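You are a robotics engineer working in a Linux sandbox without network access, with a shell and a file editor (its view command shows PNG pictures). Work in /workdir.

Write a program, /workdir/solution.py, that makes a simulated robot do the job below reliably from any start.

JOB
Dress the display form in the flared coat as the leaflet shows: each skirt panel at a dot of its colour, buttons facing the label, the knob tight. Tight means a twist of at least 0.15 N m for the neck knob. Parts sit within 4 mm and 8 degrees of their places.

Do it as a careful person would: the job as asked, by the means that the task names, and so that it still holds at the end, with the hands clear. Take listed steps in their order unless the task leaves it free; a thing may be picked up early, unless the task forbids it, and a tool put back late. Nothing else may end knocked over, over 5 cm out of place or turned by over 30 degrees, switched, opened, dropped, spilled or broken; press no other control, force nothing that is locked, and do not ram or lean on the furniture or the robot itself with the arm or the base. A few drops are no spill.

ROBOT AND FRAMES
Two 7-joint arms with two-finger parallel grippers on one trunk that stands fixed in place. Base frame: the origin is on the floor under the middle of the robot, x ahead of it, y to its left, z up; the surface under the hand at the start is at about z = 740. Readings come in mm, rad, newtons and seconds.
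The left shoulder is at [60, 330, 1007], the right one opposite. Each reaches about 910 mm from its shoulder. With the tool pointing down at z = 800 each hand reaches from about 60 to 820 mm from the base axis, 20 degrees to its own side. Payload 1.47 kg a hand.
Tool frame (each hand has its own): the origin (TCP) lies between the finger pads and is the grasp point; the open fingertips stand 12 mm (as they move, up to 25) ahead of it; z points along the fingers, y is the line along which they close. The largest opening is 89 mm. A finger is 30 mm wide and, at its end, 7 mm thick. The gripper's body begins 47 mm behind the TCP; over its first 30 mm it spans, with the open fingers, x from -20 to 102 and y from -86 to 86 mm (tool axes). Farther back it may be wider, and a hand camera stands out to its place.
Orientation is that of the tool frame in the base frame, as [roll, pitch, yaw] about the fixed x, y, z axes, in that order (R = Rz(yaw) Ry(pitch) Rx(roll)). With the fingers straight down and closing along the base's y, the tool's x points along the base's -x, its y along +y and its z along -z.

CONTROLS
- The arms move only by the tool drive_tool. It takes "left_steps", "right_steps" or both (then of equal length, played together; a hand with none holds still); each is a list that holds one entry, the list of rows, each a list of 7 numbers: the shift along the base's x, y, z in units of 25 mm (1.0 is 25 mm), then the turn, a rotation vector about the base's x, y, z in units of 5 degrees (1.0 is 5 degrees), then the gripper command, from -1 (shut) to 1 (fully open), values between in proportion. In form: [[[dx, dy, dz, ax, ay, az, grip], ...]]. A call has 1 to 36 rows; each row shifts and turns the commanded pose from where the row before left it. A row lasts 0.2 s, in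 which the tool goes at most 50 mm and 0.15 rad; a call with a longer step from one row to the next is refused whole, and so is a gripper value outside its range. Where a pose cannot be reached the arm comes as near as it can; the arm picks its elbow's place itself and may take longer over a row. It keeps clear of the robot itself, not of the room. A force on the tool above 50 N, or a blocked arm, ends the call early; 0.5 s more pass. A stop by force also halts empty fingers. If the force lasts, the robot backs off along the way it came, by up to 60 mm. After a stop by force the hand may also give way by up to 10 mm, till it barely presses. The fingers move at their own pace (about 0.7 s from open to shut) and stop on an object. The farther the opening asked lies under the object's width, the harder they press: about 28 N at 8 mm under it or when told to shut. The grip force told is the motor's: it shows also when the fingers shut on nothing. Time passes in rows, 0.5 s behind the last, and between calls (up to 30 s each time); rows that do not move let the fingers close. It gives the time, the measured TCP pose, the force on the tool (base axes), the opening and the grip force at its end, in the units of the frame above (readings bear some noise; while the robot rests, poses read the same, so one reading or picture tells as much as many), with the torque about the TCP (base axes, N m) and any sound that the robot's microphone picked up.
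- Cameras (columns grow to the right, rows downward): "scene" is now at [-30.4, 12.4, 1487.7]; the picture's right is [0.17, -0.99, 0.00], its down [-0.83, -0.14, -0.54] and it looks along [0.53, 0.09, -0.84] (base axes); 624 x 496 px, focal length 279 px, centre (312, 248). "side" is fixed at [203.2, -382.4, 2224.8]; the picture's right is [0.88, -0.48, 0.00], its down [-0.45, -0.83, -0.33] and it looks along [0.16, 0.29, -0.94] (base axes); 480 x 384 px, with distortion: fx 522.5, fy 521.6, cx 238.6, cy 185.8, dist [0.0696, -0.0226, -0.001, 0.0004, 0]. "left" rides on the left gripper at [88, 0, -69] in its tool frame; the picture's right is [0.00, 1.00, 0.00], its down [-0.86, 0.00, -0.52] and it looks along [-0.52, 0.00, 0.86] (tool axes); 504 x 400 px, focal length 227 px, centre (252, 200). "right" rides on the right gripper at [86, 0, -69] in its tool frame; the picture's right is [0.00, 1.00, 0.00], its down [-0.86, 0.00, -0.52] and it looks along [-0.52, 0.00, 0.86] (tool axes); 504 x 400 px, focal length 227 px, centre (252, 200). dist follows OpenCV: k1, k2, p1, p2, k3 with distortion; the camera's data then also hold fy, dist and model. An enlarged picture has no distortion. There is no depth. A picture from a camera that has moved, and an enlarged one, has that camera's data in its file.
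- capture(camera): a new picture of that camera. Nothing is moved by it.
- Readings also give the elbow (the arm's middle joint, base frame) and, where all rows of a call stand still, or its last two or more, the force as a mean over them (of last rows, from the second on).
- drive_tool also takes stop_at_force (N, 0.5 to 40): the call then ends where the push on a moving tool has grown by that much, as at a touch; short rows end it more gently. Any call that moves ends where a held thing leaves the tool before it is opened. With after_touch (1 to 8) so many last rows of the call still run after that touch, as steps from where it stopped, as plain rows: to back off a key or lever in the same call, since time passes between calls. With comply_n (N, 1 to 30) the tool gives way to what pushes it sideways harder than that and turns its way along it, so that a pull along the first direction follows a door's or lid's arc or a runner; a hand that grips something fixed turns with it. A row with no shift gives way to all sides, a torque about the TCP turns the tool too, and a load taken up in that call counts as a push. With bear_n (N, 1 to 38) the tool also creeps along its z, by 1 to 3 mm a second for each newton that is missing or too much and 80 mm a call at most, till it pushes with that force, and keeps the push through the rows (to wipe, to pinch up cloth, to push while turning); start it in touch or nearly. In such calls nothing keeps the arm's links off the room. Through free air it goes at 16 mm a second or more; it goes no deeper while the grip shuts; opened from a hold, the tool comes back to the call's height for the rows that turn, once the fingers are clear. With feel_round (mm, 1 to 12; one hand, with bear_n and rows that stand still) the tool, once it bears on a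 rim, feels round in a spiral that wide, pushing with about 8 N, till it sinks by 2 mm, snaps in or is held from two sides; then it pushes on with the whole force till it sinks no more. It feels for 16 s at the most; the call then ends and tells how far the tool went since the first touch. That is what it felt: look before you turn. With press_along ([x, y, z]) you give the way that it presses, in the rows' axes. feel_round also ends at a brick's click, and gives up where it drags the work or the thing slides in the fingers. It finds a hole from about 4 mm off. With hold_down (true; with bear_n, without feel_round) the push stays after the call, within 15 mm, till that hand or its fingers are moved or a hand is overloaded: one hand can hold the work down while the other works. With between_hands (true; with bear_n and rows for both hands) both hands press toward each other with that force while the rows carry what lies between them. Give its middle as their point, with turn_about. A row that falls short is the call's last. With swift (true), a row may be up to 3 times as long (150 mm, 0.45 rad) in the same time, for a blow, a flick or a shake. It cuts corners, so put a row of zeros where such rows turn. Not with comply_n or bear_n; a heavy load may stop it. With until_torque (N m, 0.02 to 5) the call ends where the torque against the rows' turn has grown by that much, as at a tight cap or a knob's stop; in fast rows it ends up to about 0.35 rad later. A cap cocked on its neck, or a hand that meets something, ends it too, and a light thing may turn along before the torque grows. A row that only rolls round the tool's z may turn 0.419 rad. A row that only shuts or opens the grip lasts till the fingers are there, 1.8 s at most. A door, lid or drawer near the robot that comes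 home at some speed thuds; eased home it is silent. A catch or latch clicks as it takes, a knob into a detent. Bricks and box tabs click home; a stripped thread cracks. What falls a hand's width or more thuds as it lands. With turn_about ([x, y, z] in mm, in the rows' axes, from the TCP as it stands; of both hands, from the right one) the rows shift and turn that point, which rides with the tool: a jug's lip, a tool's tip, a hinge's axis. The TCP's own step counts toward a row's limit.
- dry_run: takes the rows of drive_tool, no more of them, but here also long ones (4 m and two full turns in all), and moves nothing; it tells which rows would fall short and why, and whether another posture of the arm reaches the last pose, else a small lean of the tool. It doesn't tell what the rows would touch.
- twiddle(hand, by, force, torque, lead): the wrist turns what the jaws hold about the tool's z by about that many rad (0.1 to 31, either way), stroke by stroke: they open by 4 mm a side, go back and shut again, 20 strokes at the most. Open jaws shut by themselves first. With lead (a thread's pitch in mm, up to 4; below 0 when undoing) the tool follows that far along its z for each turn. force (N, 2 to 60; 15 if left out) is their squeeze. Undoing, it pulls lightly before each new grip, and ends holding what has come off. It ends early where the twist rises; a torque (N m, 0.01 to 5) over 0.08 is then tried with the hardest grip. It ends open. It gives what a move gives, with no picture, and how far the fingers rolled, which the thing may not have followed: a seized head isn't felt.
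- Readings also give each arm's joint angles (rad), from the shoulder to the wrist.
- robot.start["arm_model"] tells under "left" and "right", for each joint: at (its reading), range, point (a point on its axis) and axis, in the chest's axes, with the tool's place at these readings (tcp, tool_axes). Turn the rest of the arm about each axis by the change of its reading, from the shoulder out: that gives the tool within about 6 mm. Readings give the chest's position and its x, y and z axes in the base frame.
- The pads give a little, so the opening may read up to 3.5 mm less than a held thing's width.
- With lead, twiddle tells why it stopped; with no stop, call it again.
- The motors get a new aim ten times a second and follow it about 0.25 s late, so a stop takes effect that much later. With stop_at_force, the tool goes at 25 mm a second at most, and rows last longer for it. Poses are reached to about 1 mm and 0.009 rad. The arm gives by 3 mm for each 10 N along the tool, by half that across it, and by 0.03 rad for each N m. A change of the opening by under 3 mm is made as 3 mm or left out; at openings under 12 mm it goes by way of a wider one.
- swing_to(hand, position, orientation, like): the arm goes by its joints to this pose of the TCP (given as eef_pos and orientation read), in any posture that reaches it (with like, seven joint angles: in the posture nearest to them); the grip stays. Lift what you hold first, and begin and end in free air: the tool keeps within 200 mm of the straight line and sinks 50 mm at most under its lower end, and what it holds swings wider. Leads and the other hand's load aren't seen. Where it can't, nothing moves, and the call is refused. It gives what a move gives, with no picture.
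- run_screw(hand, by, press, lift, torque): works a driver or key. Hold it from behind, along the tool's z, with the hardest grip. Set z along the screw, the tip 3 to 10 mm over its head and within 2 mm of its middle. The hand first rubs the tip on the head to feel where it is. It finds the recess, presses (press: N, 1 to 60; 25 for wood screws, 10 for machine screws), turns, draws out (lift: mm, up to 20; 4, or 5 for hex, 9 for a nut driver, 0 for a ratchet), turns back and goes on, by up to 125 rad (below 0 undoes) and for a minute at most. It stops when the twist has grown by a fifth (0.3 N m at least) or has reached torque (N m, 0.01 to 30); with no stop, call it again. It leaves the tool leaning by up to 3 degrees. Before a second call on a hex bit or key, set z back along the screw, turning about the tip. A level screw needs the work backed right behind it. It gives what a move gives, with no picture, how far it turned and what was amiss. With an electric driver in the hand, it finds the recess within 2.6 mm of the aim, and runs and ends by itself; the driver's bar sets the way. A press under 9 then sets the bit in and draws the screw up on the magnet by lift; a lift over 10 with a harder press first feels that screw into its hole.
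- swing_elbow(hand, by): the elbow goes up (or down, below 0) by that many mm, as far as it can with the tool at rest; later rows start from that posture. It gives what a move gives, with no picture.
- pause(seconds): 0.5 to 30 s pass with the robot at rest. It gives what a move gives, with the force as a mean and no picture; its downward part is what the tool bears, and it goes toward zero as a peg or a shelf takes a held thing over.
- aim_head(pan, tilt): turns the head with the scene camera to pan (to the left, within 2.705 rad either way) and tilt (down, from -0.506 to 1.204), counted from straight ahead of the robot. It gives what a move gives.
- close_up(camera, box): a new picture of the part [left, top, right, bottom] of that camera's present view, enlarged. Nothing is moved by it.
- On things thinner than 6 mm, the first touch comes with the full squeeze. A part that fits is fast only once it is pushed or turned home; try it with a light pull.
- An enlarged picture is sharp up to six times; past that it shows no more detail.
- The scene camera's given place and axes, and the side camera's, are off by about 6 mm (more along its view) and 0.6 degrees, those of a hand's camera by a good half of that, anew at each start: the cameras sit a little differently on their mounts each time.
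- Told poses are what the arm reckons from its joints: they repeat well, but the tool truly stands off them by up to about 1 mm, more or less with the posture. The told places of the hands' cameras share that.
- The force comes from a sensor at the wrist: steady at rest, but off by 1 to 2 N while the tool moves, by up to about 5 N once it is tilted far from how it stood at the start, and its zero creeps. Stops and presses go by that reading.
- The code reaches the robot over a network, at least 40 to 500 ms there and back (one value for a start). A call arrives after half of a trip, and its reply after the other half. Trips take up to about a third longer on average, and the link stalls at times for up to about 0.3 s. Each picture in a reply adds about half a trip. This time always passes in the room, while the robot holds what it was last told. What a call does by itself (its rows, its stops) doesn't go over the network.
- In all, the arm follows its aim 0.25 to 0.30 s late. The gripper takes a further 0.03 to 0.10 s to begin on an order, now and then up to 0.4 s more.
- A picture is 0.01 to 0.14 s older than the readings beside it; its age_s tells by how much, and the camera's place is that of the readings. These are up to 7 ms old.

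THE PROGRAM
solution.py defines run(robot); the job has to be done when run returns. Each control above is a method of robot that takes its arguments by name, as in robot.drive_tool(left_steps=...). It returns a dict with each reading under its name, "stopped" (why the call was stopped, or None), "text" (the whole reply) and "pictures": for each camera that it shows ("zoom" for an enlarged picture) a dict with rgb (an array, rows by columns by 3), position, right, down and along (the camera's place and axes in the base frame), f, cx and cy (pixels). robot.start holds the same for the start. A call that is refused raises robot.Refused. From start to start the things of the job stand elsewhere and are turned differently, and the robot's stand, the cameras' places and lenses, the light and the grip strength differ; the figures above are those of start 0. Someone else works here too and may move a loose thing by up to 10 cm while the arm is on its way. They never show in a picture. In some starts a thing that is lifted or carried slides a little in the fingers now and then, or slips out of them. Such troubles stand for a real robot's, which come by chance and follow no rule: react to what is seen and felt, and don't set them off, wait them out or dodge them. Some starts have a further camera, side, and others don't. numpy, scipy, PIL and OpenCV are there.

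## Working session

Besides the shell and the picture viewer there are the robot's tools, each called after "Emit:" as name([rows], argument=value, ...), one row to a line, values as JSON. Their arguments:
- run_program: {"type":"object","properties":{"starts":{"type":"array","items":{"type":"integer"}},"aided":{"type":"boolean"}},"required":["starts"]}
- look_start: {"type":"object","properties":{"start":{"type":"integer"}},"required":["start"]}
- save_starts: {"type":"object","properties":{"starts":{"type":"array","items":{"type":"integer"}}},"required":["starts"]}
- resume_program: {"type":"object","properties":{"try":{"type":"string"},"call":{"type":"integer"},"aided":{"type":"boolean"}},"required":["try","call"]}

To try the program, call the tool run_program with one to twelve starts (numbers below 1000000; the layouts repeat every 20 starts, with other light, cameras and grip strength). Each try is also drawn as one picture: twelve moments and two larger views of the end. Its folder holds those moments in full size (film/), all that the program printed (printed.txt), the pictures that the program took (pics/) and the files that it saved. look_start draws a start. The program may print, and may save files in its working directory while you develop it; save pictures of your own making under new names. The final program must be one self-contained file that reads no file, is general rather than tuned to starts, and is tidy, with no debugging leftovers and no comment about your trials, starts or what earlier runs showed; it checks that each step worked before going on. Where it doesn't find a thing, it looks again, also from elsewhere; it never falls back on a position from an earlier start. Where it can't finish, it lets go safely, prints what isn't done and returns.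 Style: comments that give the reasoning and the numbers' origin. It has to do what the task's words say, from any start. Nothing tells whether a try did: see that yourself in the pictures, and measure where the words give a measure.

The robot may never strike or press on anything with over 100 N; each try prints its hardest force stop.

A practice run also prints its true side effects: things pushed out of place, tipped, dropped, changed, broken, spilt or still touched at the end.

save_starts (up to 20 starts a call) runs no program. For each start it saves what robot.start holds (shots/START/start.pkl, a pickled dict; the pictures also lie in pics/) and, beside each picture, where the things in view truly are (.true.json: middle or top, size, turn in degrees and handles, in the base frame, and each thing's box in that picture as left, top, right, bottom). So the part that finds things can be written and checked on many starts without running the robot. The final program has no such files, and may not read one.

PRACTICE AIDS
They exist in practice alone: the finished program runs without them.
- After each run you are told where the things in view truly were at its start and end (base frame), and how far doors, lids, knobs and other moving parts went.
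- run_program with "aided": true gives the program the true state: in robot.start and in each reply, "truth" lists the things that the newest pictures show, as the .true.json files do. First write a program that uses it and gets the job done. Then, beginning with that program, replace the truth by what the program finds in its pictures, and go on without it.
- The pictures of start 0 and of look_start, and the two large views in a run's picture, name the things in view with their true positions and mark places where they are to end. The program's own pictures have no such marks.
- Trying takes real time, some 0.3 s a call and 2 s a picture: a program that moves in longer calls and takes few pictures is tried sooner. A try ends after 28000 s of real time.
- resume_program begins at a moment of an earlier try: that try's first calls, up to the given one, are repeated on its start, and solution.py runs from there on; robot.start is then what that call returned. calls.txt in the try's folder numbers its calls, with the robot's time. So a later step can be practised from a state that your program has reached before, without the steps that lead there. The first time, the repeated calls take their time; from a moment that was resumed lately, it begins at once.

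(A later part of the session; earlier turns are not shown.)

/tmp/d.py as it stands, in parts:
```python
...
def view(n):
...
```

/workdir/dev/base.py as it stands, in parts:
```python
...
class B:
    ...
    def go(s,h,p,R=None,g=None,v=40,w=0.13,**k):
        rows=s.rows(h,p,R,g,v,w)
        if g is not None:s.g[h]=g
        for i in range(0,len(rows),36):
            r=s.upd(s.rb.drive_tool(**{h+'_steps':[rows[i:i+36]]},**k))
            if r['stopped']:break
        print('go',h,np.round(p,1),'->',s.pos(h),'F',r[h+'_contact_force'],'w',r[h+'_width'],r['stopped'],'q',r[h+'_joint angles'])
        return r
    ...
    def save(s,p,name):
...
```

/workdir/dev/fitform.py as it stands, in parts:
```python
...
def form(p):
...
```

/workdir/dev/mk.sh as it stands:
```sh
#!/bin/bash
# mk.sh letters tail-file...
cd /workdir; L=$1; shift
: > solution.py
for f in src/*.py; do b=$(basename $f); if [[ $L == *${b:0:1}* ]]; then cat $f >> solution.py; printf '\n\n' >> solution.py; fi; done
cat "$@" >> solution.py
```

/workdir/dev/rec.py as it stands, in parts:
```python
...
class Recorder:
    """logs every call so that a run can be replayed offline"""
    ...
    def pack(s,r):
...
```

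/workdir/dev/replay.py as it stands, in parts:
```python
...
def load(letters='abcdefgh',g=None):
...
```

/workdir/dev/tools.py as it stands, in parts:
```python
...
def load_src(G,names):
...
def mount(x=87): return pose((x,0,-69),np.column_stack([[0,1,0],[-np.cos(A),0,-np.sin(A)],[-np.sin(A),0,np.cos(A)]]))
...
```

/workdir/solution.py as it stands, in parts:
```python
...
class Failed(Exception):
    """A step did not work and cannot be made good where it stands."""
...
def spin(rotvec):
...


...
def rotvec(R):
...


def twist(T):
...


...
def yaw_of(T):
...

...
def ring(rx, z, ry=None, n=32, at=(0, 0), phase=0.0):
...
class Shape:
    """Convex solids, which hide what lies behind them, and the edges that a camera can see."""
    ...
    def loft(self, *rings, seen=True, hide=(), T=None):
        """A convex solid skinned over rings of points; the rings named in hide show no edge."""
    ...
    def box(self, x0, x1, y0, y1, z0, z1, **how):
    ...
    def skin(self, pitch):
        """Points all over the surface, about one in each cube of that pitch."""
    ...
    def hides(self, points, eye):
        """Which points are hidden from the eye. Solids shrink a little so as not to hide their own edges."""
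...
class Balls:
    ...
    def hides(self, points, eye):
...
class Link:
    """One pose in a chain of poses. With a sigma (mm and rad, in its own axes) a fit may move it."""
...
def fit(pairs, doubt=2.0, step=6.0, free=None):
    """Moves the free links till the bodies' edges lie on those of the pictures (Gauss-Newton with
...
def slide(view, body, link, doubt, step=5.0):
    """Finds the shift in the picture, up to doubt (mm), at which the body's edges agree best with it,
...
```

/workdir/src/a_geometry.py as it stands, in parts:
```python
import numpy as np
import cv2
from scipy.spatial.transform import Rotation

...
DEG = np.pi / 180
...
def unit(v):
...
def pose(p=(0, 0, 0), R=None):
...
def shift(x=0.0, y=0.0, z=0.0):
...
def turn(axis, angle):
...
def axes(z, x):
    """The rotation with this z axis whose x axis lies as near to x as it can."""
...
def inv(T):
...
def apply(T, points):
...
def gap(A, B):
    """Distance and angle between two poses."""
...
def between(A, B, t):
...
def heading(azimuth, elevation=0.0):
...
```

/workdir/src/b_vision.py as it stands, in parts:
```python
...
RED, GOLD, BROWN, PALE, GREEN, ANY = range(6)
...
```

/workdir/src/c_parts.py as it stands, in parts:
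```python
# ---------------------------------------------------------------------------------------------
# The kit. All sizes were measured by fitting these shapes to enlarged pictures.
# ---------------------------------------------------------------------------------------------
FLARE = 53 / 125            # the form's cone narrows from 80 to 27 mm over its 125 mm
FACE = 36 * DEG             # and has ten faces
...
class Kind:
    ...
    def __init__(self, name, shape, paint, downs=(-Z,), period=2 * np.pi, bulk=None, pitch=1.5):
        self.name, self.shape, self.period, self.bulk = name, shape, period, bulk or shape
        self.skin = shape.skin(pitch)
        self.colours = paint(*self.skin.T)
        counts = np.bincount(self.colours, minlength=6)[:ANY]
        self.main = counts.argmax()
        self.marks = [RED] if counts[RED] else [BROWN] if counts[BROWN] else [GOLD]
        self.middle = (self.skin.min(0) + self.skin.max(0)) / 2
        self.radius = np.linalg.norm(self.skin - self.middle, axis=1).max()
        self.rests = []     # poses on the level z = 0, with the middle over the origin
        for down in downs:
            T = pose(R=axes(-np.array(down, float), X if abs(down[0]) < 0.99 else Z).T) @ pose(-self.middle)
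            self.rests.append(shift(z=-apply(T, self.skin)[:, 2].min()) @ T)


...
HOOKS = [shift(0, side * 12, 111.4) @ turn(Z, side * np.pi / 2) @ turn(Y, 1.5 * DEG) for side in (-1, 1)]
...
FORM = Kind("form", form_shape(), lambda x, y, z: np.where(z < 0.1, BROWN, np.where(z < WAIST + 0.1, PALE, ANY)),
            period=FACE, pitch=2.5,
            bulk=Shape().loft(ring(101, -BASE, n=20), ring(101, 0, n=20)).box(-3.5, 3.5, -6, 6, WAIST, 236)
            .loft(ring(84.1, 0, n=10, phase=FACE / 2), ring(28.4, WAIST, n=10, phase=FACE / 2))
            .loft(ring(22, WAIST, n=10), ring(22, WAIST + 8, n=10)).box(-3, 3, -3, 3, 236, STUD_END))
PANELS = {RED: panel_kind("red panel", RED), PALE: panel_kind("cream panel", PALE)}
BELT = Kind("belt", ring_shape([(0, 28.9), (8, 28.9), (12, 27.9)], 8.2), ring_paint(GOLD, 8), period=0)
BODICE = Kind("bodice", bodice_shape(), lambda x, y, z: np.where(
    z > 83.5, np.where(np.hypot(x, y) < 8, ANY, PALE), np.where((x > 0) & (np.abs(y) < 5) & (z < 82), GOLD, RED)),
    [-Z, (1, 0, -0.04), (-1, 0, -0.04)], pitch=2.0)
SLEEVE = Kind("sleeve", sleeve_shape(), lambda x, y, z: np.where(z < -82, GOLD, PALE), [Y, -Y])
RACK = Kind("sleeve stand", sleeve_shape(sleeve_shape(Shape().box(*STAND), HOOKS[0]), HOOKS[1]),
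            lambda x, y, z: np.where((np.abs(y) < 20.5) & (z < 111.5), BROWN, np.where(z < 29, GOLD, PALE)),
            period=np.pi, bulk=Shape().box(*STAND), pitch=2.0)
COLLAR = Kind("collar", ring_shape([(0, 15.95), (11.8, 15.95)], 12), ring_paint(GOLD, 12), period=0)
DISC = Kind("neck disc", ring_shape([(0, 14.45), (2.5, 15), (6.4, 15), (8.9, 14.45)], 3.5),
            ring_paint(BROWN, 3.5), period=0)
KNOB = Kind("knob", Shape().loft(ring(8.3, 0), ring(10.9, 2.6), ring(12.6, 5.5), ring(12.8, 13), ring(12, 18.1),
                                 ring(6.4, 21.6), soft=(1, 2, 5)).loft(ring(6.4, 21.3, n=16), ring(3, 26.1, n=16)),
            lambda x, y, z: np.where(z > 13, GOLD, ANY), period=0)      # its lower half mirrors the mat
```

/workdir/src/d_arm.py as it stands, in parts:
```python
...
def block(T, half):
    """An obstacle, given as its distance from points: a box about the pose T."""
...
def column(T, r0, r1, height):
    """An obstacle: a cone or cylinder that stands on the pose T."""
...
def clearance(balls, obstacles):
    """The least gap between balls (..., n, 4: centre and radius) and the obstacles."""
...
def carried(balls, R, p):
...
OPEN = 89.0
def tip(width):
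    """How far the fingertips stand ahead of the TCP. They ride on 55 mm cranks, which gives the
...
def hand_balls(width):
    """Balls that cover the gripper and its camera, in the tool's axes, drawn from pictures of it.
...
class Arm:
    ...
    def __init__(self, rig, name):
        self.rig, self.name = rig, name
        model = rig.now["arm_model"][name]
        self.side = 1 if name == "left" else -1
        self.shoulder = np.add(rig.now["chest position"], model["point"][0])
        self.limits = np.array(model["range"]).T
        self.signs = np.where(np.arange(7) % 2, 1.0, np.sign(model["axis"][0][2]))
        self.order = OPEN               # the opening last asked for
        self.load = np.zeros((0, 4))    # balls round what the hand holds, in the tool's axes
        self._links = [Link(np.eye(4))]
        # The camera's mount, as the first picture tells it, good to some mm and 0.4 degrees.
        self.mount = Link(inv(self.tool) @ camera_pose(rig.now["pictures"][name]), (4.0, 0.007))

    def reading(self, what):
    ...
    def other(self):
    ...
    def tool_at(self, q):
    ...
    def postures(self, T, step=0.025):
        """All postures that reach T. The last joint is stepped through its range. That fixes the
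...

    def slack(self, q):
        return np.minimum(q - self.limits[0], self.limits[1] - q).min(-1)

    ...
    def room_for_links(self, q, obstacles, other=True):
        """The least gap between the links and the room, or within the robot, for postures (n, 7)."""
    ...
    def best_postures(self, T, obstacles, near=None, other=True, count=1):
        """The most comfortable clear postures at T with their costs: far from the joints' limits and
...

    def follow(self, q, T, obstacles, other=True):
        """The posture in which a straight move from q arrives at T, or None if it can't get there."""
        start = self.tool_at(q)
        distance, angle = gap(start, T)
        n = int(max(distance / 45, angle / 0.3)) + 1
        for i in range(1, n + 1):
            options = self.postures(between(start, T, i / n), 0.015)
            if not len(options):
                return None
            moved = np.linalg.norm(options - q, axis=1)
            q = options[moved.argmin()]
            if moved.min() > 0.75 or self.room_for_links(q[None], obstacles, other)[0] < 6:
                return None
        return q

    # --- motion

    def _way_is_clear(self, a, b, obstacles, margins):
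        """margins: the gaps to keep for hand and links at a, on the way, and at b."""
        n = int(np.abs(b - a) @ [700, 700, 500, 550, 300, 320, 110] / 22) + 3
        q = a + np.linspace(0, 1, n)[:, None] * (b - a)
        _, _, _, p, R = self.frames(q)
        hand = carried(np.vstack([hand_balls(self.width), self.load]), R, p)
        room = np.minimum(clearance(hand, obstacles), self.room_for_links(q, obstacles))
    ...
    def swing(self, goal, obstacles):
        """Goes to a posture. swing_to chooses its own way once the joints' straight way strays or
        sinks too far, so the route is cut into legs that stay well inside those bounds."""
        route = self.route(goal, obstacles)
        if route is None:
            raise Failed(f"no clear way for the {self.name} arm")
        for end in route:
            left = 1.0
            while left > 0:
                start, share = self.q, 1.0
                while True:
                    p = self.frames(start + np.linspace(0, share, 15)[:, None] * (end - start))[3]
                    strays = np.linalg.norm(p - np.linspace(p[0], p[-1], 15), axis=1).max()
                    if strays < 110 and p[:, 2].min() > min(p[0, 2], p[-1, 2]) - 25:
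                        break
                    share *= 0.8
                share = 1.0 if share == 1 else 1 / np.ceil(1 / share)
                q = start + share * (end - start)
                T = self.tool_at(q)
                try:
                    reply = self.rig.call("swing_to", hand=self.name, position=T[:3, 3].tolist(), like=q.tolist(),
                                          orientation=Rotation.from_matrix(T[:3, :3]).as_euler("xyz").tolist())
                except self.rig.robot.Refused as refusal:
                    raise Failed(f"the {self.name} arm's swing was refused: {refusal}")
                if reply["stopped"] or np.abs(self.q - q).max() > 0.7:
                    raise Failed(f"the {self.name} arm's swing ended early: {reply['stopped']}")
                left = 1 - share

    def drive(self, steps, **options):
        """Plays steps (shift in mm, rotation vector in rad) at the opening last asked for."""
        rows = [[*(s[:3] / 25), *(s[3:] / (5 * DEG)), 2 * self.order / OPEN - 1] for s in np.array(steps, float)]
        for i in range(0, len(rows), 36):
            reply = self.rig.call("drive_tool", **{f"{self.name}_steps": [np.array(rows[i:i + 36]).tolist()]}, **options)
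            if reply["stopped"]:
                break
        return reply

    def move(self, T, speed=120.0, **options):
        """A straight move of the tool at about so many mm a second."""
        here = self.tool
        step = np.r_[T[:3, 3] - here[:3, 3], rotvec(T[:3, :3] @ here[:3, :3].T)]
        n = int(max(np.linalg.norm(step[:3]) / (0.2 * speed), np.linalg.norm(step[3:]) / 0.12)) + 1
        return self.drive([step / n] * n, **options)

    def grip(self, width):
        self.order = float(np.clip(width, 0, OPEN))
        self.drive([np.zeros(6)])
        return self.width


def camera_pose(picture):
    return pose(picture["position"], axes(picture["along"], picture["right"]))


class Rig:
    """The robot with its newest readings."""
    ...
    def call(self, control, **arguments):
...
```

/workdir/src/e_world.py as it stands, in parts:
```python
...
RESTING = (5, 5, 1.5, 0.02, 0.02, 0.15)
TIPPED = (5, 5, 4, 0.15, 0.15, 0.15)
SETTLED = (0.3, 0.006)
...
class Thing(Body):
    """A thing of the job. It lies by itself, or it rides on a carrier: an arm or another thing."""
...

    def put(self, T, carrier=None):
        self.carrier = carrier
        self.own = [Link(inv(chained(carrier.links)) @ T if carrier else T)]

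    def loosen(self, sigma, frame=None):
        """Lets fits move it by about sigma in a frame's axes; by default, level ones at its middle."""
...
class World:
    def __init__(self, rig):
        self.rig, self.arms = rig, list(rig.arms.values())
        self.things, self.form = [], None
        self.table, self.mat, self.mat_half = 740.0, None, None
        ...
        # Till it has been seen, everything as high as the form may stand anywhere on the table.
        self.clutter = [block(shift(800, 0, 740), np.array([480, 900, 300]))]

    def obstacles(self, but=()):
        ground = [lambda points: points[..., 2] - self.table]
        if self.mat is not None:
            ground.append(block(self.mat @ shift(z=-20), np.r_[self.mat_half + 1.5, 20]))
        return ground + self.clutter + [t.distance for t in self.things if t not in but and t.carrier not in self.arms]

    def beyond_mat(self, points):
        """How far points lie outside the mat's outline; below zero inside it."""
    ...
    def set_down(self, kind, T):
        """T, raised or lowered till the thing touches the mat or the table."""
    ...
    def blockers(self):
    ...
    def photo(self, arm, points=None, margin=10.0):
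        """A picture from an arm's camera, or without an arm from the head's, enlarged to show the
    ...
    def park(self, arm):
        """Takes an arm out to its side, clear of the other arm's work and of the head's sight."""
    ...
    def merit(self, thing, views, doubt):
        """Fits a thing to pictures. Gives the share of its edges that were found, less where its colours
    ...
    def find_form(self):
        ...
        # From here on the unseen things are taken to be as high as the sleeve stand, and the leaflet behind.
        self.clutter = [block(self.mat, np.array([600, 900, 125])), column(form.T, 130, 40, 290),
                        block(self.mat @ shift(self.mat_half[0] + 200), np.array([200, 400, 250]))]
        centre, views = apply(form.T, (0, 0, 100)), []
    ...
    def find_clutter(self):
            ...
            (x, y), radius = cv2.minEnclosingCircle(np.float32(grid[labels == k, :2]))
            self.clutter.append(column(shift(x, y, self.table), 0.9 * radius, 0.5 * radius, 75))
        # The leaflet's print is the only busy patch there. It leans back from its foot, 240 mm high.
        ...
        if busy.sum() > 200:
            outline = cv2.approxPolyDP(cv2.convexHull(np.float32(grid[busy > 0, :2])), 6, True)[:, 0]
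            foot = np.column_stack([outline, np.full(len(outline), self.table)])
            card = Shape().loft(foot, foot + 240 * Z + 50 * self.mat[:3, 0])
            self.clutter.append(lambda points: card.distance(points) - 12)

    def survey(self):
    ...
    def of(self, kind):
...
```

```bash
cd /workdir && cat > src/f_plan.py <<'E'
# ---------------------------------------------------------------------------------------------
# Planning: which arm takes a thing, and how, so that it can also put it where it goes
# ---------------------------------------------------------------------------------------------

# T is the tool's pose in the thing's axes; the fingers come and go at the opening.
Grip = namedtuple("Grip", "T width opening cost")
# A pose T at which a thing is taken or left, and the poses by which it gets from there to free air.
Stop = namedtuple("Stop", "T way thing tag", defaults=(None, None))
# How an arm serves a stop, with its postures backed off from the thing and at the end of the way.
Station = namedtuple("Station", "cost arm grip stop q_back q_out")

BACK_OFF = shift(z=-45)


def pinch(foot, up, side, lean, width, spare, cost, rise=1.5):
    """A grip on a line that rises from foot. The hand leans toward side, where its camera is, or away
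    from it. The pads' lowest corner stays rise above foot, with the line well inside the pads."""
    up, side, way = unit(up), unit(side), 1 if lean >= 0 else -1
    back = np.cos(lean) * up + np.sin(lean) * side
    across = np.cos(lean) * side - np.sin(lean) * up
    corner = foot + rise * up + way * np.interp(abs(lean) / DEG, (0, 12, 45, 78, 90), (15, 7, 0, -7, -15)) * side
    return Grip(pose(corner - way * 15 * across + tip(width) * back, axes(-back, across)), width, width + spare, cost)


def panel_grips():
    """By the rib, with the camera toward the tab: only so does it see the hole and the pin. For a panel
    at the limit of reach the hand may also come askew; the panel then rolls into line with the pads."""
    out, slope = unit([1, 0, FLARE]), unit([-FLARE, 0, 1])
    return [pinch(np.array([9.83 - FLARE * z, 0, z]), out, slope, lean * DEG, 10.1, 14, abs(lean) / 25 + extra)
            for z, extra in ((-45, 0), (-75, 0.6)) for lean in (0, 15, 28, 40, -15, -30, -45)]


def ring_grips(diameter, leans):
    return [pinch(np.zeros(3), Z, X, lean * DEG, diameter, 14, abs(lean) / 25 + extra, rise)
            for lean in leans for rise, extra in ((1.5, 0), (4.0, 1.5))]


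GRIPS = {
    **{kind: panel_grips() for kind in PANELS.values()},
    BELT: ring_grips(57.8, (-25, -30, -35, 35, -50, -60)),
    COLLAR: ring_grips(31.9, (0, 15, -15, 28, -30, -45)),
    DISC: ring_grips(30, (0, 15, -15, 28, -30, -45)),
    KNOB: ring_grips(25.6, (0, 15, -15, 28, -30, -45)),
    BODICE: [pinch(82.8 * Z, Z, heading(a * DEG), lean * DEG, 22, 16, abs(lean) / 30 + abs(np.sin(a * DEG)) / 2, 2.5)
             for a in range(0, 360, 45) for lean in (0, 20, -20, -40) + ((-60, -75, -90, 40, 60) if a % 180 == 0 else ())],
    SLEEVE: [pinch(np.zeros(3), Z, side, lean * DEG, 17.8, 10, abs(lean) / 20 + extra, 0.9)
             for side, extra in ((-X, 0), (X, 1)) for lean in (0, 12, -12, 25, -25)],
    FORM: [pinch(208 * Z, Z, side, lean * DEG, width, 18, abs(lean) / 40 + extra, 0)
           for side, width, extra in ((X, 7, 0), (-X, 7, 0), (Y, 12, 0.3), (-Y, 12, 0.3)) for lean in (0, 25, -25, 45, -65)],
}


def variants(kind, T):
    """Round things may be held and seated at any turn."""
    return [T @ turn(Z, a * DEG) for a in (range(0, 360, 30) if kind.period == 0 else (0,))]


class Planner:
    """Plans for one state of the table."""

    def __init__(self, world, kind):
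        self.world, self.kind, self.known = world, kind, {}

    def station(self, arm, grip, stop):
        key = (arm.name, id(grip), id(stop))
        if key not in self.known:
            self.known[key] = grip, stop, self._station(arm, grip, stop)
        return self.known[key][2]

    def _station(self, arm, grip, stop):
        tool = stop.T @ grip.T
        way = [T @ grip.T for T in stop.way]
        if not all(arm.may_reach(T) for T in (tool, way[-1])):
            return None
        obstacles, back = self.world.obstacles(but=stop.thing), inv(stop.T)
        itself = [lambda points: self.kind.bulk.distance(apply(back, points))]
        itself += [t.distance for t in self.world.things if t.carrier is stop.thing is not None]
        room = 500.0
        for width, path, things in ((grip.opening, [tool @ BACK_OFF], obstacles + itself), (grip.width, way, obstacles)):
            poses = np.array([tool] + [between(A, B, t) for A, B in zip([tool] + path, path)
                                       for t in np.linspace(1, 0, int(gap(A, B)[0] / 15) + 1, endpoint=False)])
            balls = carried(hand_balls(width), poses[:, :3, :3], poses[:, :3, 3])
            # The fingers are placed to a millimetre; the rest of the hand is to keep 3 mm more.
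            balls[..., 3] += 3 * (balls[..., 3] > 10)
            room = min(room, clearance(balls, things).min())
            if room < 0.5:
                return None
        for q, cost in arm.best_postures(tool, obstacles + itself, other=False, count=3):
            q_back, q_out = arm.follow(q, [tool @ BACK_OFF], obstacles), arm.follow(q, way, obstacles)
            if q_back is not None and q_out is not None:
                return Station(cost + max(0, 1.3 - room), arm, grip, stop, q_back, q_out)
        return None

    def best(self, arm, grip, stops):
        return min(filter(None, (self.station(arm, grip, stop) for stop in stops)), key=lambda s: s.cost, default=None)

    def transfer(self, sources, targets, grips=None):
        """The cheapest way to take the thing at one of the sources and leave it at one of the targets:
        its cost and the two stations, or None."""
        best = None
        for grip in sorted(grips or GRIPS[self.kind], key=lambda g: g.cost):
            if best and best[0] < grip.cost + 1.5:
                break
            for arm in self.world.arms:
                leave = self.best(arm, grip, targets)
                take = leave and self.best(arm, grip, sources)
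                if take and (best is None or grip.cost + take.cost + leave.cost < best[0]):
                    best = grip.cost + take.cost + leave.cost, take, leave
        return best
E
python - <<'E'
p='/workdir/src/a_geometry.py';s=open(p).read()
s=s.replace("import numpy as np\nimport cv2\n","from collections import namedtuple\n\nimport cv2\nimport numpy as np\n")
open(p,'w').write(s)
p='/workdir/src/d_arm.py';s=open(p).read()
a=s.index("    def follow(");b=s.index("    # --- motion")
s=s[:a]+'''    def follow(self, q, path, obstacles):
        """The posture in which straight moves from q through these poses end, or None if they can't."""
        for T in path:
            start = self.tool_at(q)
            distance, angle = gap(start, T)
            n = int(max(distance / 50, angle / 0.3)) + 1
            for i in range(1, n + 1):
                options = self.postures(between(start, T, i / n), 0.015)
                if not len(options):
                    return None
                moved = np.linalg.norm(options - q, axis=1)
                q = options[moved.argmin()]
                if moved.min() > 0.75 or self.room_for_links(q[None], obstacles, other=False)[0] < 6:
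                    return None
        return q

'''+s[b:]
s=s.replace('''    def slack(self, q):''','''    def may_reach(self, T):
        """A quick first test: the wrist lies on a circle round the tool's axis, the arm spans 649 mm."""
        p = apply(inv(T), self.shoulder)
        return np.hypot(np.hypot(p[0], p[1]) + self.HAND[0], p[2] + self.HAND[2]) < 649

    def slack(self, q):''')
open(p,'w').write(s)
p='/workdir/src/e_world.py';s=open(p).read()
s=s.replace('''    def obstacles(self, but=()):
''','''    def obstacles(self, but=None):
        """All that stands still, without one thing and what rides on it."""
''')
s=s.replace("[t.distance for t in self.things if t not in but and t.carrier not in self.arms]","[t.distance for t in self.things if not any(map(t.rides, (but, *self.arms)))]")
s=s.replace('''    def put(self, T, carrier=None):''','''    def rides(self, other):
        """Whether it moves with the other, an arm or a thing."""
        return other is self or (self.carrier is not None and (
            self.carrier is other or (isinstance(self.carrier, Thing) and self.carrier.rides(other))))

    def put(self, T, carrier=None):''')
open(p,'w').write(s)
E
cat > dev/sim.py <<'E'
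# offline worlds from the saved truth
exec(open('/workdir/dev/tools.py').read());load_src(globals(),'ef')
import json,time
class Fake:
    def __init__(s,n):s.start=pickle.load(open(f'/workdir/shots/{n}/start.pkl','rb'))
def truth(n):
    T={}
    for f in glob.glob(f'/workdir/shots/{n}/pics/*.true.json'):
        for t in json.load(open(f))['things']:T[(t['name'],*t['centre'])]=t
    return list(T.values())
def world(n):
    w=World(Rig(Fake(n)));tr=truth(n)
    P=np.array([t['centre'] for t in tr if 'panel' in t['name']]);F=np.array([round((P[:,0].min()+152-10)/50)*50+10,(P[:,1].min()+P[:,1].max())/2])
    w.mat=shift(F[0]-20,F[1],749);w.mat_half=np.array([178.5,438.5])
    w.form=Thing(FORM,shift(*F,765)@turn(Z,np.pi));w.things=[w.form];w.faces={RED:range(0,10,2),PALE:range(1,10,2)}
    for c,s in((RED,1),(PALE,-1)):
        for k in range(5):
            K=PANELS[c];R=K.rests[0];d=-apply(R,(0,0,0))[:2];yaw=s*np.pi/2-np.arctan2(d[1],d[0])
            w.things.append(Thing(K,shift(F[0]-152+66*k,F[1]+s*213,749)@turn(Z,yaw)@R))
    rack=Thing(RACK,shift(F[0]+60,F[1]+365,749));rack.shape=RACK.bulk;w.things+=[rack]+[Thing(SLEEVE,rack.T@h) for h in HOOKS]
    for t in tr:
        K={'waist belt':BELT,'coat bodice':BODICE,'stand collar':COLLAR,'neck disc':DISC}.get(t['name'])
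        if K:
            c=t['centre'];T=shift(c[0],c[1],749)@turn(Z,(t['yaw']+(90 if K is BODICE else 0))*DEG)@K.rests[1 if t['tilt']>60 else 0]
            if t['tilt']<60:
                m=apply(T,K.middle);o=unit([w.beyond_mat(m+d)-w.beyond_mat(m) for d in np.eye(3)]);T=pose(m)@turn(np.cross(Z,o),t['tilt']*DEG)@pose(-m)@T
            w.things.append(Thing(K,w.set_down(K,T)))
    w.clutter=[column(shift(F[0]+250,F[1]+430,740),85,45,75),block(shift(F[0]+260,F[1],860),np.array([60,300,120]))]
    return w,F
E
cat > /tmp/p.py <<'E'
exec(open('/workdir/dev/sim.py').read())
for n in map(int,sys.argv[1:]):
    w,F=world(n);t0=time.time();print('start',n,F)
    pl=Planner(w,PANELS[RED])
    def fmt(o):
        o=[x for x in o if x];
        if not o:return '  -  '
        s=min(o,key=lambda s:s.cost+s.grip.cost);return f'{s.cost+s.grip.cost:.1f}/{GRIPS[pl.kind].index(s.grip) if 0 else [id(g) for g in GRIPS[pl.kind]].index(id(s.grip))}'
    for arm in w.arms:
        out=[]
        for k in range(10):
            T=w.form.T@turn(Z,k*FACE)@shift(19.5,0,125);st=Stop(T,[T@shift(0,0,12),T@shift(22,0,32)])
            out.append(f'{(180+36*k)%360}:'+fmt([pl.station(arm,g,st) for g in GRIPS[pl.kind]]))
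        print(' ',arm.name,*out)
        out=[]
        for t in w.things[1:11]:
            st=Stop(t.T,[shift(z=45)@t.T],t);out.append(fmt([pl.station(arm,g,st) for g in GRIPS[pl.kind]]))
        print('    pick',*out)
    print('  ',round(time.time()-t0))
E
python /tmp/p.py 0 17 1 4 2
```

```text
start 0 [510. 110.]
  left 180:0.0/0 216:0.0/0 252:0.4/0 288:2.3/10 324:  -   0:  -   36:3.9/10 72:0.6/1 108:0.0/0 144:0.4/0
    pick 0.0/0 0.0/0 0.0/0 0.0/0 0.1/0 0.0/0 0.0/0 0.0/0 0.1/0 2.8/8
  right 180:0.0/0 216:0.0/0 252:0.0/0 288:0.0/0 324:4.0/10 0:  -   36:  -   72:  -   108:  -   144:1.3/0
    pick 1.7/1 2.1/2   -     -     -   0.0/0 0.0/0 0.0/0 0.0/0 0.1/0
   4
start 17 [660.  10.]
  left 180:0.0/0 216:0.2/0 252:  -   288:  -   324:  -   0:  -   36:  -   72:0.9/1 108:0.0/0 144:0.0/0
    pick 0.0/0 0.0/0 0.0/0 0.0/0 2.4/4 0.8/1 1.4/2 6.5/10   -     -  
  right 180:0.0/0 216:0.0/0 252:0.0/0 288:0.6/0 324:  -   0:  -   36:  -   72:  -   108:  -   144:0.4/0
    pick 1.1/1 1.6/2   -     -     -   0.0/0 0.0/0 0.0/0 0.0/0 2.7/4
   3
start 1 [660. 160.]
  left 180:0.0/0 216:0.0/0 252:0.8/1 288:  -   324:  -   0:  -   36:  -   72:0.9/1 108:0.0/0 144:0.0/0
    pick 0.0/0 0.0/0 0.0/0 0.0/0 2.0/0 0.0/0 0.0/0 0.4/0 6.8/9   -  
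  right 180:0.0/0 216:0.0/0 252:0.0/0 288:5.1/1 324:  -   0:  -   36:  -   72:  -   108:  -   144:  -  
    pick 4.4/3   -     -     -     -   0.0/0 0.0/0 0.0/0 0.4/0 5.6/13
   3
start 4 [610.  10.]
  left 180:0.0/0 216:0.1/0 252:  -   288:  -   324:  -   0:  -   36:  -   72:0.6/1 108:0.0/0 144:0.0/0
    pick 0.0/0 0.0/0 0.0/0 0.0/0 0.1/0 0.6/1 1.1/2 3.9/10   -     -  
  right 180:0.0/0 216:0.0/0 252:0.0/0 288:0.1/0 324:  -   0:  -   36:  -   72:  -   108:  -   144:0.2/0
    pick 0.8/1 1.2/2 4.4/10   -     -   0.0/0 0.0/0 0.0/0 0.0/0 0.2/0
   3
start 2 [560. 110.]
  left 180:0.0/0 216:0.0/0 252:0.6/1 288:  -   324:  -   0:  -   36:3.9/10 72:0.6/1 108:0.0/0 144:0.0/0
    pick 0.0/0 0.0/0 0.0/0 0.0/0 0.1/0 0.0/0 0.0/0 0.0/0 0.7/0 8.3/1
  right 180:0.0/0 216:0.0/0 252:0.0/0 288:0.0/0 324:  -   0:  -   36:  -   72:  -   108:  -   144:1.4/0
    pick 1.8/2 2.3/2   -     -     -   0.0/0 0.0/0 0.0/0 0.0/0 0.1/0
   4
```

```bash
cd /workdir && python - <<'E'
p='/workdir/src/f_plan.py';s=open(p).read()
s=s.replace('''    """By the rib, with the camera toward the tab: only so does it see the hole and the pin. For a panel
    at the limit of reach the hand may also come askew; the panel then rolls into line with the pads."""''','''    """By the rib, with the camera toward the tab: only so does it see the hole and the pin."""''')
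open(p,'w').write(s)

p='/workdir/src/e_world.py';s=open(p).read()
s=s.replace("self.clutter = [block(shift(800, 0, 740), np.array([480, 900, 300]))]","self.clutter = [Shape().box(320, 1300, -900, 900, 440, 1040)]")
s=s.replace("return ground + self.clutter + [t.distance for t in self.things if not any(map(t.rides, (but, *self.arms)))]",
"standing = [t for t in self.things if not any(map(t.rides, (but, *self.arms)))]\n        return ground + [t.distance for t in self.clutter + standing]")
s=s.replace('''        self.clutter = [block(self.mat, np.array([600, 900, 125])), column(form.T, 130, 40, 290),
                        block(self.mat @ shift(self.mat_half[0] + 200), np.array([200, 400, 250]))]''',
'''        self.clutter = [Shape().box(-600, 600, -900, 900, -125, 125, T=self.mat)
                        .box(self.mat_half[0], 600, -400, 400, 0, 250, T=self.mat)
                        .loft(ring(130, 0), ring(40, 290), T=form.T)]''')
s=s.replace("self.clutter.append(column(shift(x, y, self.table), 0.9 * radius, 0.5 * radius, 75))",
"self.clutter.append(Shape().loft(*(ring(share * radius, self.table + z, at=(x, y), n=12) for share, z in ((0.9, 0), (0.5, 75)))))")
s=s.replace('''            outline = cv2.approxPolyDP(cv2.convexHull(np.float32(grid[busy > 0, :2])), 6, True)[:, 0]''','''            card = grid[cv2.dilate(busy, np.ones((9, 9))) > 0, :2]
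            outline = cv2.approxPolyDP(cv2.convexHull(np.float32(card)), 6, True)[:, 0]''')
s=s.replace('''            card = Shape().loft(foot, foot + 240 * Z + 50 * self.mat[:3, 0])
            self.clutter.append(lambda points: card.distance(points) - 12)
''','''            self.clutter.append(Shape().loft(foot, foot + 240 * Z + 50 * self.mat[:3, 0]))
''')
open(p,'w').write(s)

p='/workdir/src/d_arm.py';s=open(p).read()
a=s.index("    def drive(self");b=s.index("    def grip(self")
s=s[:a]+'''    def drive(self, steps, **options):
        """Plays steps (shift in mm, rotation vector in rad) at the opening last asked for. Tells
        whether they ran to their end."""
        rows = [[*(s[:3] / 25), *(s[3:] / (5 * DEG)), 2 * self.order / OPEN - 1] for s in steps]
        for i in range(0, len(rows), 36):
            if self.rig.call("drive_tool", **{f"{self.name}_steps": [np.array(rows[i:i + 36]).tolist()]}, **options)["stopped"]:
                self.aim = self.tool
                return False
        return True

    def move(self, *path, speed=100.0, trim=False, **options):
        """Straight moves through these poses at about so many mm a second. The robot adds each row to
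        its last aim, not to where the tool is; trim makes up for what the tool has lagged behind."""
        here, steps = self.aim, []
        if trim or max(gap(here, self.tool) * np.array([1, 100])) > 2.5:
            here = self.tool
        for T in path:
            step = np.r_[T[:3, 3] - here[:3, 3], rotvec(T[:3, :3] @ here[:3, :3].T)]
            n = int(max(np.linalg.norm(step[:3]), 200 * np.linalg.norm(step[3:])) / (0.2 * speed)) + 1
            steps += [step / n] * n
            self.aim = pose(self.aim[:3, 3] + step[:3], spin(step[3:]) @ self.aim[:3, :3])
            here = T
        if max(gap(self.aim, here) * np.array([1, 100])) > 2.5:
            self.aim = here
        return self.drive(steps, **options)

'''+s[b:]
s=s.replace("        self._links = [Link(np.eye(4))]\n","        self.aim = self.tool            # the pose last asked for\n        self._links = [Link(np.eye(4))]\n")
s=s.replace('''                if reply["stopped"] or np.abs''','''                self.aim = T
                if reply["stopped"] or np.abs''')
open(p,'w').write(s)
E
cat > src/g_job.py <<'E'
# ---------------------------------------------------------------------------------------------
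# Handling
# ---------------------------------------------------------------------------------------------

# A place in the coat: the pose T in the axes of the thing that bears it.
Seat = namedtuple("Seat", "base T")

# The way out of a seat, in its axes: first to just above the pin, post or slot, then to free air.
WAYS = {**dict.fromkeys(PANELS.values(), ((0, 0, 12), (22, 0, 32))), BELT: ((0, 0, 132), (0, 0, 155)),
        BODICE: ((0, 0, 120), (0, 0, 142)), SLEEVE: ((0, 0, 16), (25, 0, 34)), COLLAR: ((0, 0, 21), (0, 0, 58)),
        DISC: ((0, 0, 20), (0, 0, 45)), KNOB: ((0, 0, 12), (0, 0, 35))}
# A panel is offered with its hem 5 mm out, so that the tab lands first and the hem then swings in.
OFFERS = dict.fromkeys(PANELS.values(), turn(Y, -2.5 * DEG))
IN_HAND = (2.0, 0.8, 2.0, 0.04, 0.1, 0.04)      # between the pads a thing can slide and pivot
NUDGED = (0.7, 0.7, 0.4, 0.002, 0.002, 0.004)   # the form from one picture to the next


class Astray(Exception):
    """A thing is not where it was thought to be."""


def misfit(kind, T, goal):
    """How far a thing at T is from the goal: mm at its origin or its middle, and the angle."""
    d = inv(goal) @ T
    points = np.array([np.zeros(3), kind.middle])
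    angle = np.arccos(np.clip(d[2, 2], -1, 1)) if kind.period == 0 else np.linalg.norm(rotvec(d))
    return np.linalg.norm(apply(d, points) - points, axis=1).max(), angle


class Dresser:
    def __init__(self, robot):
        self.rig = Rig(robot)
        self.world = World(self.rig)

    # --- looking

    def views(self, arm, points, margin=15.0):
        """Pictures of these points from the hand's camera and, unless the arm hides them, the head's."""
        w = self.world
        eye = w.scene_camera.T[:3, 3]
        free = w.blockers()[-1].shape.hides(points, eye).mean() < 0.7
        return [w.photo(camera, points, margin) for camera in ([arm, None] if free else [arm])]

    def refit(self, thing, views, sigma, frame, guesses=(), good=0.72):
        """Fits a thing where it should be, and if that is poor, from other guesses (poses in frame's axes)."""
        start, best = thing.T, (-1, None)
        for guess in (None, np.eye(4), *guesses):
            thing.put(start if guess is None else frame @ guess @ inv(frame) @ start, thing.carrier)
            thing.loosen(sigma, frame)
            if guess is not None:
                slide(views[0], thing, thing.own[0], 10)
                thing.own[0].prior = thing.own[0].T.copy()
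            best = max(best, (self.world.merit(thing, views, 3), thing.T), key=lambda b: b[0])
            if best[0] > good:
                break
        thing.put(best[1], thing.carrier)
        return best[0]

    def check_hold(self, arm, thing, views=None):
        """Makes sure that the hand still holds the thing and, given pictures, measures how."""
        if arm.width < arm.order + 3:
            raise Astray(thing)
        if views:
            pivots = [turn(Y, a * DEG) for a in (10, -10, 20, -20, 32, -32, 45, -45)]
            if self.refit(thing, views, IN_HAND, arm.tool @ shift(z=20), pivots) < 0.5:
                raise Failed(f"the {thing.kind.name} is not to be made out in the hand")
            self.note_load(arm, thing)

    @staticmethod
    def note_load(arm, thing):
        points = apply(inv(arm.tool) @ thing.T, thing.kind.hull)
        arm.load = np.column_stack([points, np.full(len(points), 2.0)])

    def measure_coat(self, views, *also):
        """Fits the form with all that is on it, together with these things, which the caller has loosened.
        What the cameras' places are off by then drops out of the one's pose relative to the other."""
        form = self.world.form
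        coat = [t for t in self.world.things if t.rides(form) and t not in also]
        for doubt in (2.5, 8, 25):
            start = form.T
            form.loosen(np.multiply(NUDGED, np.array([doubt / 2.5] * 2 + [1, 1, 1, doubt / 2.5]) ** 1.5), start)
            if doubt > 10:
                slide(views[-1], form, form.own[0], doubt)
            pairs = [(view, t) for t in coat + list(also) for view in views]
            shares, counts = np.array(fit(pairs, min(doubt, 6))[:len(views) * len(coat)]).T
            if shares @ counts > 0.6 * counts.sum() > 20:
                return
        form.put(start)
        raise Astray(form)

    # --- where things are taken and left

    @staticmethod
    def targets(kind, seats):
        stops = []
        for seat in seats:
            for T in variants(kind, seat.T):
                offer = OFFERS.get(kind, np.eye(4))
                way = [seat.base.T @ T @ shift(*p) @ offer for p in WAYS[kind]]
                stops.append(Stop(seat.base.T @ T @ offer, way, None, Seat(seat.base, T)))
        return stops

    @staticmethod
    def sources(thing):
        stops = []
        for T in variants(thing.kind, thing.T):
            if thing.seat is None:
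                way = [shift(z=45) @ T]
            else:
                seat = thing.seat.base.T @ thing.seat.T
                way = [pose(apply(seat, p), T[:3, :3]) for p in WAYS[thing.kind]]
            stops.append(Stop(T, way, thing))
        return stops

    # --- the moves

    def take(self, station):
        """Goes to a thing, looks once more, grips it and lifts it clear. Tells whether it holds it."""
        w, arm, grip, stop = self.world, station.arm, station.grip, station.stop
        thing = stop.thing
        thing.put(stop.T, thing.carrier)
        w.park(arm.other)
        arm.grip(grip.opening)
        arm.swing(station.q_back, w.obstacles())
        level = thing.carrier is None and thing.seat is None and w.beyond_mat(thing.middle) < -thing.kind.radius
        if self.refit(thing, self.views(arm, thing.corners), RESTING if level else TIPPED, pose(thing.middle)) < 0.6:
            raise Astray(thing)
        if max(misfit(thing.kind, thing.T, stop.T) / np.array([4, 4 * DEG])) > 1:
            return False
        tool = thing.T @ grip.T
        arm.move(tool @ shift(z=-15), stop_at_force=6)
        if not arm.move(tool, speed=10, stop_at_force=3):
            arm.move(arm.tool @ shift(z=-0.7))
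        if gap(arm.tool, tool)[0] > 3 or not -4 < arm.grip(grip.width - 9) - grip.width < 2:
            arm.grip(grip.opening)
            arm.move(tool @ BACK_OFF)
            return False
        lift = [T @ inv(stop.T) @ arm.tool for T in stop.way]
        thing.put(arm.tool @ inv(grip.T), arm)
        thing.seat = None
        self.note_load(arm, thing)
        arm.move(lift[0], speed=25, stop_at_force=12 + 10 * (thing is w.form))
        self.check_hold(arm, thing)
        arm.move(lift[-1])
        return True

    def release(self, arm, thing, opening, carrier=None):
        thing.put(thing.T, carrier)
        arm.load = np.zeros((0, 4))
        arm.grip(opening)
        arm.move(arm.tool @ shift(z=-12), arm.tool @ BACK_OFF, speed=50)

    def sight(self, arm, thing, seat):
        """Measures the held thing and its seat in the same pictures. Gives the tool's pose in the thing's axes."""
        goal = seat.base.T @ seat.T
        self.check_hold(arm, thing)
        views = self.views(arm, np.vstack([thing.corners, apply(goal @ inv(thing.T), thing.corners)]), 25)
        self.check_hold(arm, thing, views)
        if seat.base is not self.world.form:
            seat.base.loosen(SETTLED)
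        self.measure_coat(views, thing.loosen(np.multiply(IN_HAND, 0.5), arm.tool @ shift(z=20)))
        return inv(thing.T) @ arm.tool

    def insert(self, station, thing):
        """Brings a held thing over its seat, lines it up by sight and lowers it. Tells whether it is home."""
        arm, seat, kind = station.arm, station.stop.tag, thing.kind
        offer, (hover, outside) = OFFERS.get(kind, np.eye(4)), WAYS[kind]

        def at(*offset):
            return seat.base.T @ seat.T @ shift(*offset) @ offer

        arm.swing(station.q_out, self.world.obstacles())
        hold = self.sight(arm, thing, seat)
        if max(gap(hold, station.grip.T) / np.array([6, 8 * DEG])) > 1:
            return False
        for _ in range(3):
            arm.move(at(*hover) @ hold, speed=50, stop_at_force=5)
            for _ in range(4):
                hold = self.sight(arm, thing, seat)
                miss = inv(at(*hover)) @ thing.T
                if np.linalg.norm(miss[:2, 3]) < 0.5 and misfit(kind, miss, np.eye(4))[1] < 0.8 * DEG:
                    break
                arm.move(at(*hover) @ hold, speed=15, trim=True)
            # Slowly till it has entered; the stop at a touch comes 0.25 s late.
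            entered = max(0.7, hover[2] - 35)
            if arm.move(at(0, 0, entered) @ hold, speed=6, stop_at_force=3) and entered > 1:
                if arm.move(at(0, 0, 8) @ hold, speed=20, stop_at_force=5):
                    arm.move(at(0, 0, 0.7) @ hold, speed=6, stop_at_force=3)
            hold = self.sight(arm, thing, seat)
            if max(misfit(kind, thing.T, at()) / np.array([2.5, 4 * DEG])) < 1:
                return True
            arm.move(shift(z=at(*hover)[2, 3] - thing.T[2, 3]) @ arm.tool, speed=25)
            hold = self.sight(arm, thing, seat)
        arm.move(at(*outside) @ hold, speed=50)
        return False

    def inspect(self, arm, thing):
        """Measures a thing on the form. Tells whether it sits within 3 mm and 6 degrees of its place."""
        views = self.views(arm, thing.corners, 25)
        if self.refit(thing, views, (1.5, 0.04), thing.T) < 0.5:
            raise Astray(thing)
        self.measure_coat(views, thing.loosen((1.0, 0.03), thing.T))
        thing.loosen(SETTLED, thing.T)
        return max(misfit(thing.kind, thing.T, thing.seat.base.T @ thing.seat.T) / np.array([3, 6 * DEG])) < 1

    def put_on(self, plan, seats):
        _, take, leave = plan
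        arm, thing = take.arm, take.stop.thing
        if not self.take(take):
            return False
        for _ in range(3):
            self.check_hold(arm, thing, self.views(arm, thing.corners))
            held = take.grip._replace(T=inv(thing.T) @ arm.tool)
            station = Planner(self.world, thing.kind).best(arm, held, self.targets(thing.kind, seats))
            if station is None:
                raise Failed("no station")
            if self.insert(station, thing):
                thing.seat = station.stop.tag
                self.release(arm, thing, held.opening, self.world.form)
                return self.inspect(arm, thing)
        raise Failed("does not go in")
E
python - <<'E'
p='/workdir/src/c_parts.py';s=open(p).read()
s=s.replace("        self.rests = []  ","        self.hull = self.bulk.skin(self.radius / 4)\n        self.rests = []  ")
open(p,'w').write(s)
E
cat > dev/dbg.py <<'E'
# dev hooks: overlays, checkpoints, timing
import os,glob
_n=[0]
def _draw(view,bodies):
    im=view.rgb.copy()
    for b,col in bodies:
        for u in view.outline(b,4)[1].round().astype(int):im[u[1],u[0]]=col
    return im
def _save(self,name,views,main):
    w=self.world;ims=[_draw(v,[(t,(0,255,255) if t in main else (0,255,0)) for t in w.things]) for v in views]
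    W=np.zeros((500,sum(i.shape[1] for i in ims),3),np.uint8);x=0
    for i in ims:W[:i.shape[0],x:x+i.shape[1]]=i[:500];x+=i.shape[1]
    Image.fromarray(W).save(f'o{self.rig.robot.n:04d}_{name}.jpg',quality=88)
def _wrap(cls,name,after):
    f=getattr(cls,name)
    def g(self,*a,**k):
        r=f(self,*a,**k);after(self,r,*a,**k);return r
    setattr(cls,name,g)
def _p(self,*a):print(f'[{self.rig.robot.n} {self.rig.now["time"]:.0f}s]',*a,flush=True)
def _tw(T):t=twist(T);t[3:]/=DEG;return t.round(1)
_refit=Dresser.refit
def refit(self,thing,views,*a,**k):
    T0=thing.T;r=_refit(self,thing,views,*a,**k)
    _p(self,'refit',thing.kind.name,round(r,2),len(views),'moved',_tw(inv(T0)@thing.T));self._v=views
    if thing.carrier is None or r<.7:_save(self,'refit',views,[thing])
    return r
Dresser.refit=refit
def _sight(self,r,arm,thing,seat):
    _p(self,'  sight',_tw(inv(seat.base.T@seat.T)@thing.T),'F',arm.reading('contact_force').round(1),'w',arm.width);_save(self,'sight',self._v,[thing])
_wrap(Dresser,'sight',_sight)
def _insp(self,r,arm,thing):
    _p(self,'INSPECT',thing.kind.name,r,_tw(inv(thing.seat.base.T@thing.seat.T)@thing.T),'form',self.world.form.T[:3,3].round(1),round(yaw_of(self.world.form.T)/DEG,1));_save(self,'inspect',self._v,[thing])
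_wrap(Dresser,'inspect',_insp)
def _take(self,r,st):
    g=st.grip;_p(self,'take',st.stop.thing.kind.name,st.arm.name,r,'cost',round(st.cost,1),'grip',[i for i,h in enumerate(GRIPS[st.stop.thing.kind]) if h is g],'w',st.arm.width,'F',st.arm.reading('contact_force').round(1))
_wrap(Dresser,'take',_take)
def _drive(self,r,*a,**k):
    if not r:print(f'[{self.rig.robot.n}]    stopped:',self.rig.now['stopped'],self.reading('contact_force').round(1),flush=True)
_wrap(Arm,'drive',_drive)
KINDS={k.name:k for k in [FORM,*PANELS.values(),BELT,BODICE,SLEEVE,RACK,COLLAR,DISC,KNOB]}
def checkpoint(d,name=''):
    w=d.world;ix=lambda c:None if c is None else c.name if isinstance(c,Arm) else w.things.index(c)
    S=dict(things=[(t.kind.name,t.T,ix(t.carrier),t.seat and (ix(t.seat.base),t.seat.T)) for t in w.things],clutter=[c.__dict__ for c in w.clutter],
      w={k:getattr(w,k) for k in('table','mat','mat_half','casts','faces')},scene=w.scene_camera.prior,arms={a.name:(a.mount.T,a.order,a.load,a.aim) for a in w.arms},
      start=Recorder.pack(None,d.rig.robot.start),now={k:v for k,v in d.rig.now.items() if k!='pictures'},extra={k:v for k,v in d.__dict__.items() if isinstance(v,np.ndarray)})
    pickle.dump(S,open(f'ck{d.rig.robot.n:04d}.pkl','wb'));_p(d,'checkpoint',name,round(_time.time()-_T0))
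def restore(robot,path):
    S=pickle.load(open(path,'rb'));st=S['start'];st['pictures']={k:{**p,'rgb':cv2.imdecode(p['rgb'],1)} for k,p in st['pictures'].items()}
    live=robot.start;robot.start=st;robot.n=int(path[-8:-4]);d=Dresser(robot);w=d.world;d.rig.now.update(S['now']);d.rig.now.update({k:v for k,v in live.items() if k!='pictures'})
    w.__dict__.update(S['w']);d.__dict__.update(S['extra']);w.scene_camera=Link(S['scene'],(1.,.0015));w.clutter=[]
    for c in S['clutter']:s=Shape();s.__dict__.update(c);w.clutter.append(s)
    for a in w.arms:m,a.order,a.load,a.aim=S['arms'][a.name];a.mount=Link(m)
    w.things=[Thing(KINDS[k],T) for k,T,_,_ in S['things']];w.form=w.things[0]
    for t,(k,T,c,seat) in zip(w.things,S['things']):
        if c is not None:t.put(T,d.rig.arms[c] if isinstance(c,str) else w.things[c])
        if c==0:t.loosen(SETTLED,T)
        if seat:t.seat=Seat(w.things[seat[0]],seat[1])
        if t.kind is RACK:t.shape=RACK.bulk
    return d
_T0=_time.time()
E
cat > dev/t4.py <<'E'
def run(robot):
    robot=Recorder(robot);d=Dresser(robot);w=d.world
    w.survey();checkpoint(d,'survey')
    for t in w.things:print(t.kind.name,t.middle,round(yaw_of(t.T)/DEG,1),round(np.arccos(t.T[2,2])/DEG))
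    for c in w.clutter:print(c.hoops[0][0].round()[:,:2].tolist())
    for colour in (RED,PALE):
      for i in range(2):
        kind=PANELS[colour];done=[t.seat.T for t in w.of(kind) if t.seat]
        seats=[Seat(w.form,T) for T in (turn(Z,k*FACE)@shift(19.5,0,125) for k in w.faces[colour]) if not any(np.allclose(T,U) for U in done)]
        plan=Planner(w,kind).transfer([s for t in w.of(kind) if not t.seat for s in d.sources(t)],d.targets(kind,seats))
        d.put_on(plan,seats);checkpoint(d)
E
dev/mk.sh abcdefg dev/rec.py dev/dbg.py dev/t4.py && python -c "
import solution" && echo ok
```

```text
ok
```

Emit:
run_program(starts=[0])

```text
start 0: the program crashed; ended at 49 s after 28 calls; force stops 0; side effects: none; picture: runs/009_start0/film.png
truly, at the start (base frame, mm): skirt panel middle [358.0, 323.0, 755.0], turned 180.0 degrees; skirt panel middle [424.0, 323.0, 755.0], turned 180.0 degrees; skirt panel middle [490.0, 323.0, 755.0], turned 180.0 degrees; skirt panel middle [556.0, 323.0, 755.0], turned 180.0 degrees; skirt panel middle [622.0, 323.0, 755.0], turned 180.0 degrees; skirt panel middle [358.0, -103.0, 755.0], turned 0.0 degrees; skirt panel middle [424.0, -103.0, 755.0], turned 0.0 degrees; skirt panel middle [490.0, -103.0, 755.0], turned 0.0 degrees; skirt panel middle [556.0, -103.0, 755.0], turned 0.0 degrees; skirt panel middle [622.0, -103.0, 755.0], turned 0.0 degrees; coat sleeve middle [570.0, 507.0, 816.0], turned 90.0 degrees; coat sleeve middle [570.0, 443.0, 816.0], turned -90.0 degrees; waist belt middle [320.0, -313.0, 754.0], turned -35.0 degrees; coat bodice middle [337.0, 472.0, 799.0], turned 92.0 degrees; stand collar middle [644.0, -308.0, 755.0], turned -28.0 degrees; neck disc middle [530.0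, -305.0, 753.0], turned -5.0 degrees
truly, at the end (base frame, mm): skirt panel middle [358.0, 323.0, 755.0], turned 180.0 degrees; skirt panel middle [424.0, 323.0, 755.0], turned 180.0 degrees; skirt panel middle [490.0, 323.0, 755.0], turned 180.0 degrees; skirt panel middle [556.0, 323.0, 755.0], turned 180.0 degrees; skirt panel middle [622.0, 323.0, 755.0], turned 180.0 degrees; skirt panel middle [358.0, -103.0, 755.0], turned 0.0 degrees; skirt panel middle [424.0, -103.0, 755.0], turned 0.0 degrees; skirt panel middle [490.0, -103.0, 755.0], turned 0.0 degrees; skirt panel middle [556.0, -103.0, 755.0], turned 0.0 degrees; skirt panel middle [622.0, -103.0, 755.0], turned 0.0 degrees; coat sleeve middle [570.0, 507.0, 816.0], turned 90.0 degrees; coat sleeve middle [570.0, 443.0, 816.0], turned -90.0 degrees; waist belt middle [320.0, -313.0, 754.0], turned -35.0 degrees; coat bodice middle [337.0, 472.0, 799.0], turned 92.0 degrees; stand collar middle [644.0, -308.0, 755.0], turned -28.0 degrees; neck disc middle [530.0, -305.0, 753.0], turned -5.0 degrees
Traceback (most recent call last):
  File "solution.py", line 1781, in run
    w.survey();checkpoint(d,'survey')
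    ~~~~~~~~^^
  File "solution.py", line 1351, in survey
    self.find_form()
    ~~~~~~~~~~~~~~^^
  File "solution.py", line 1286, in find_form
    self.read_marks(views)
    ~~~~~~~~~~~~~~~^^^^^^^
  File "solution.py", line 1308, in read_marks
    raise Failed("the FRONT label is not to be seen")
<run_path>.Failed: the FRONT label is not to be seen
```

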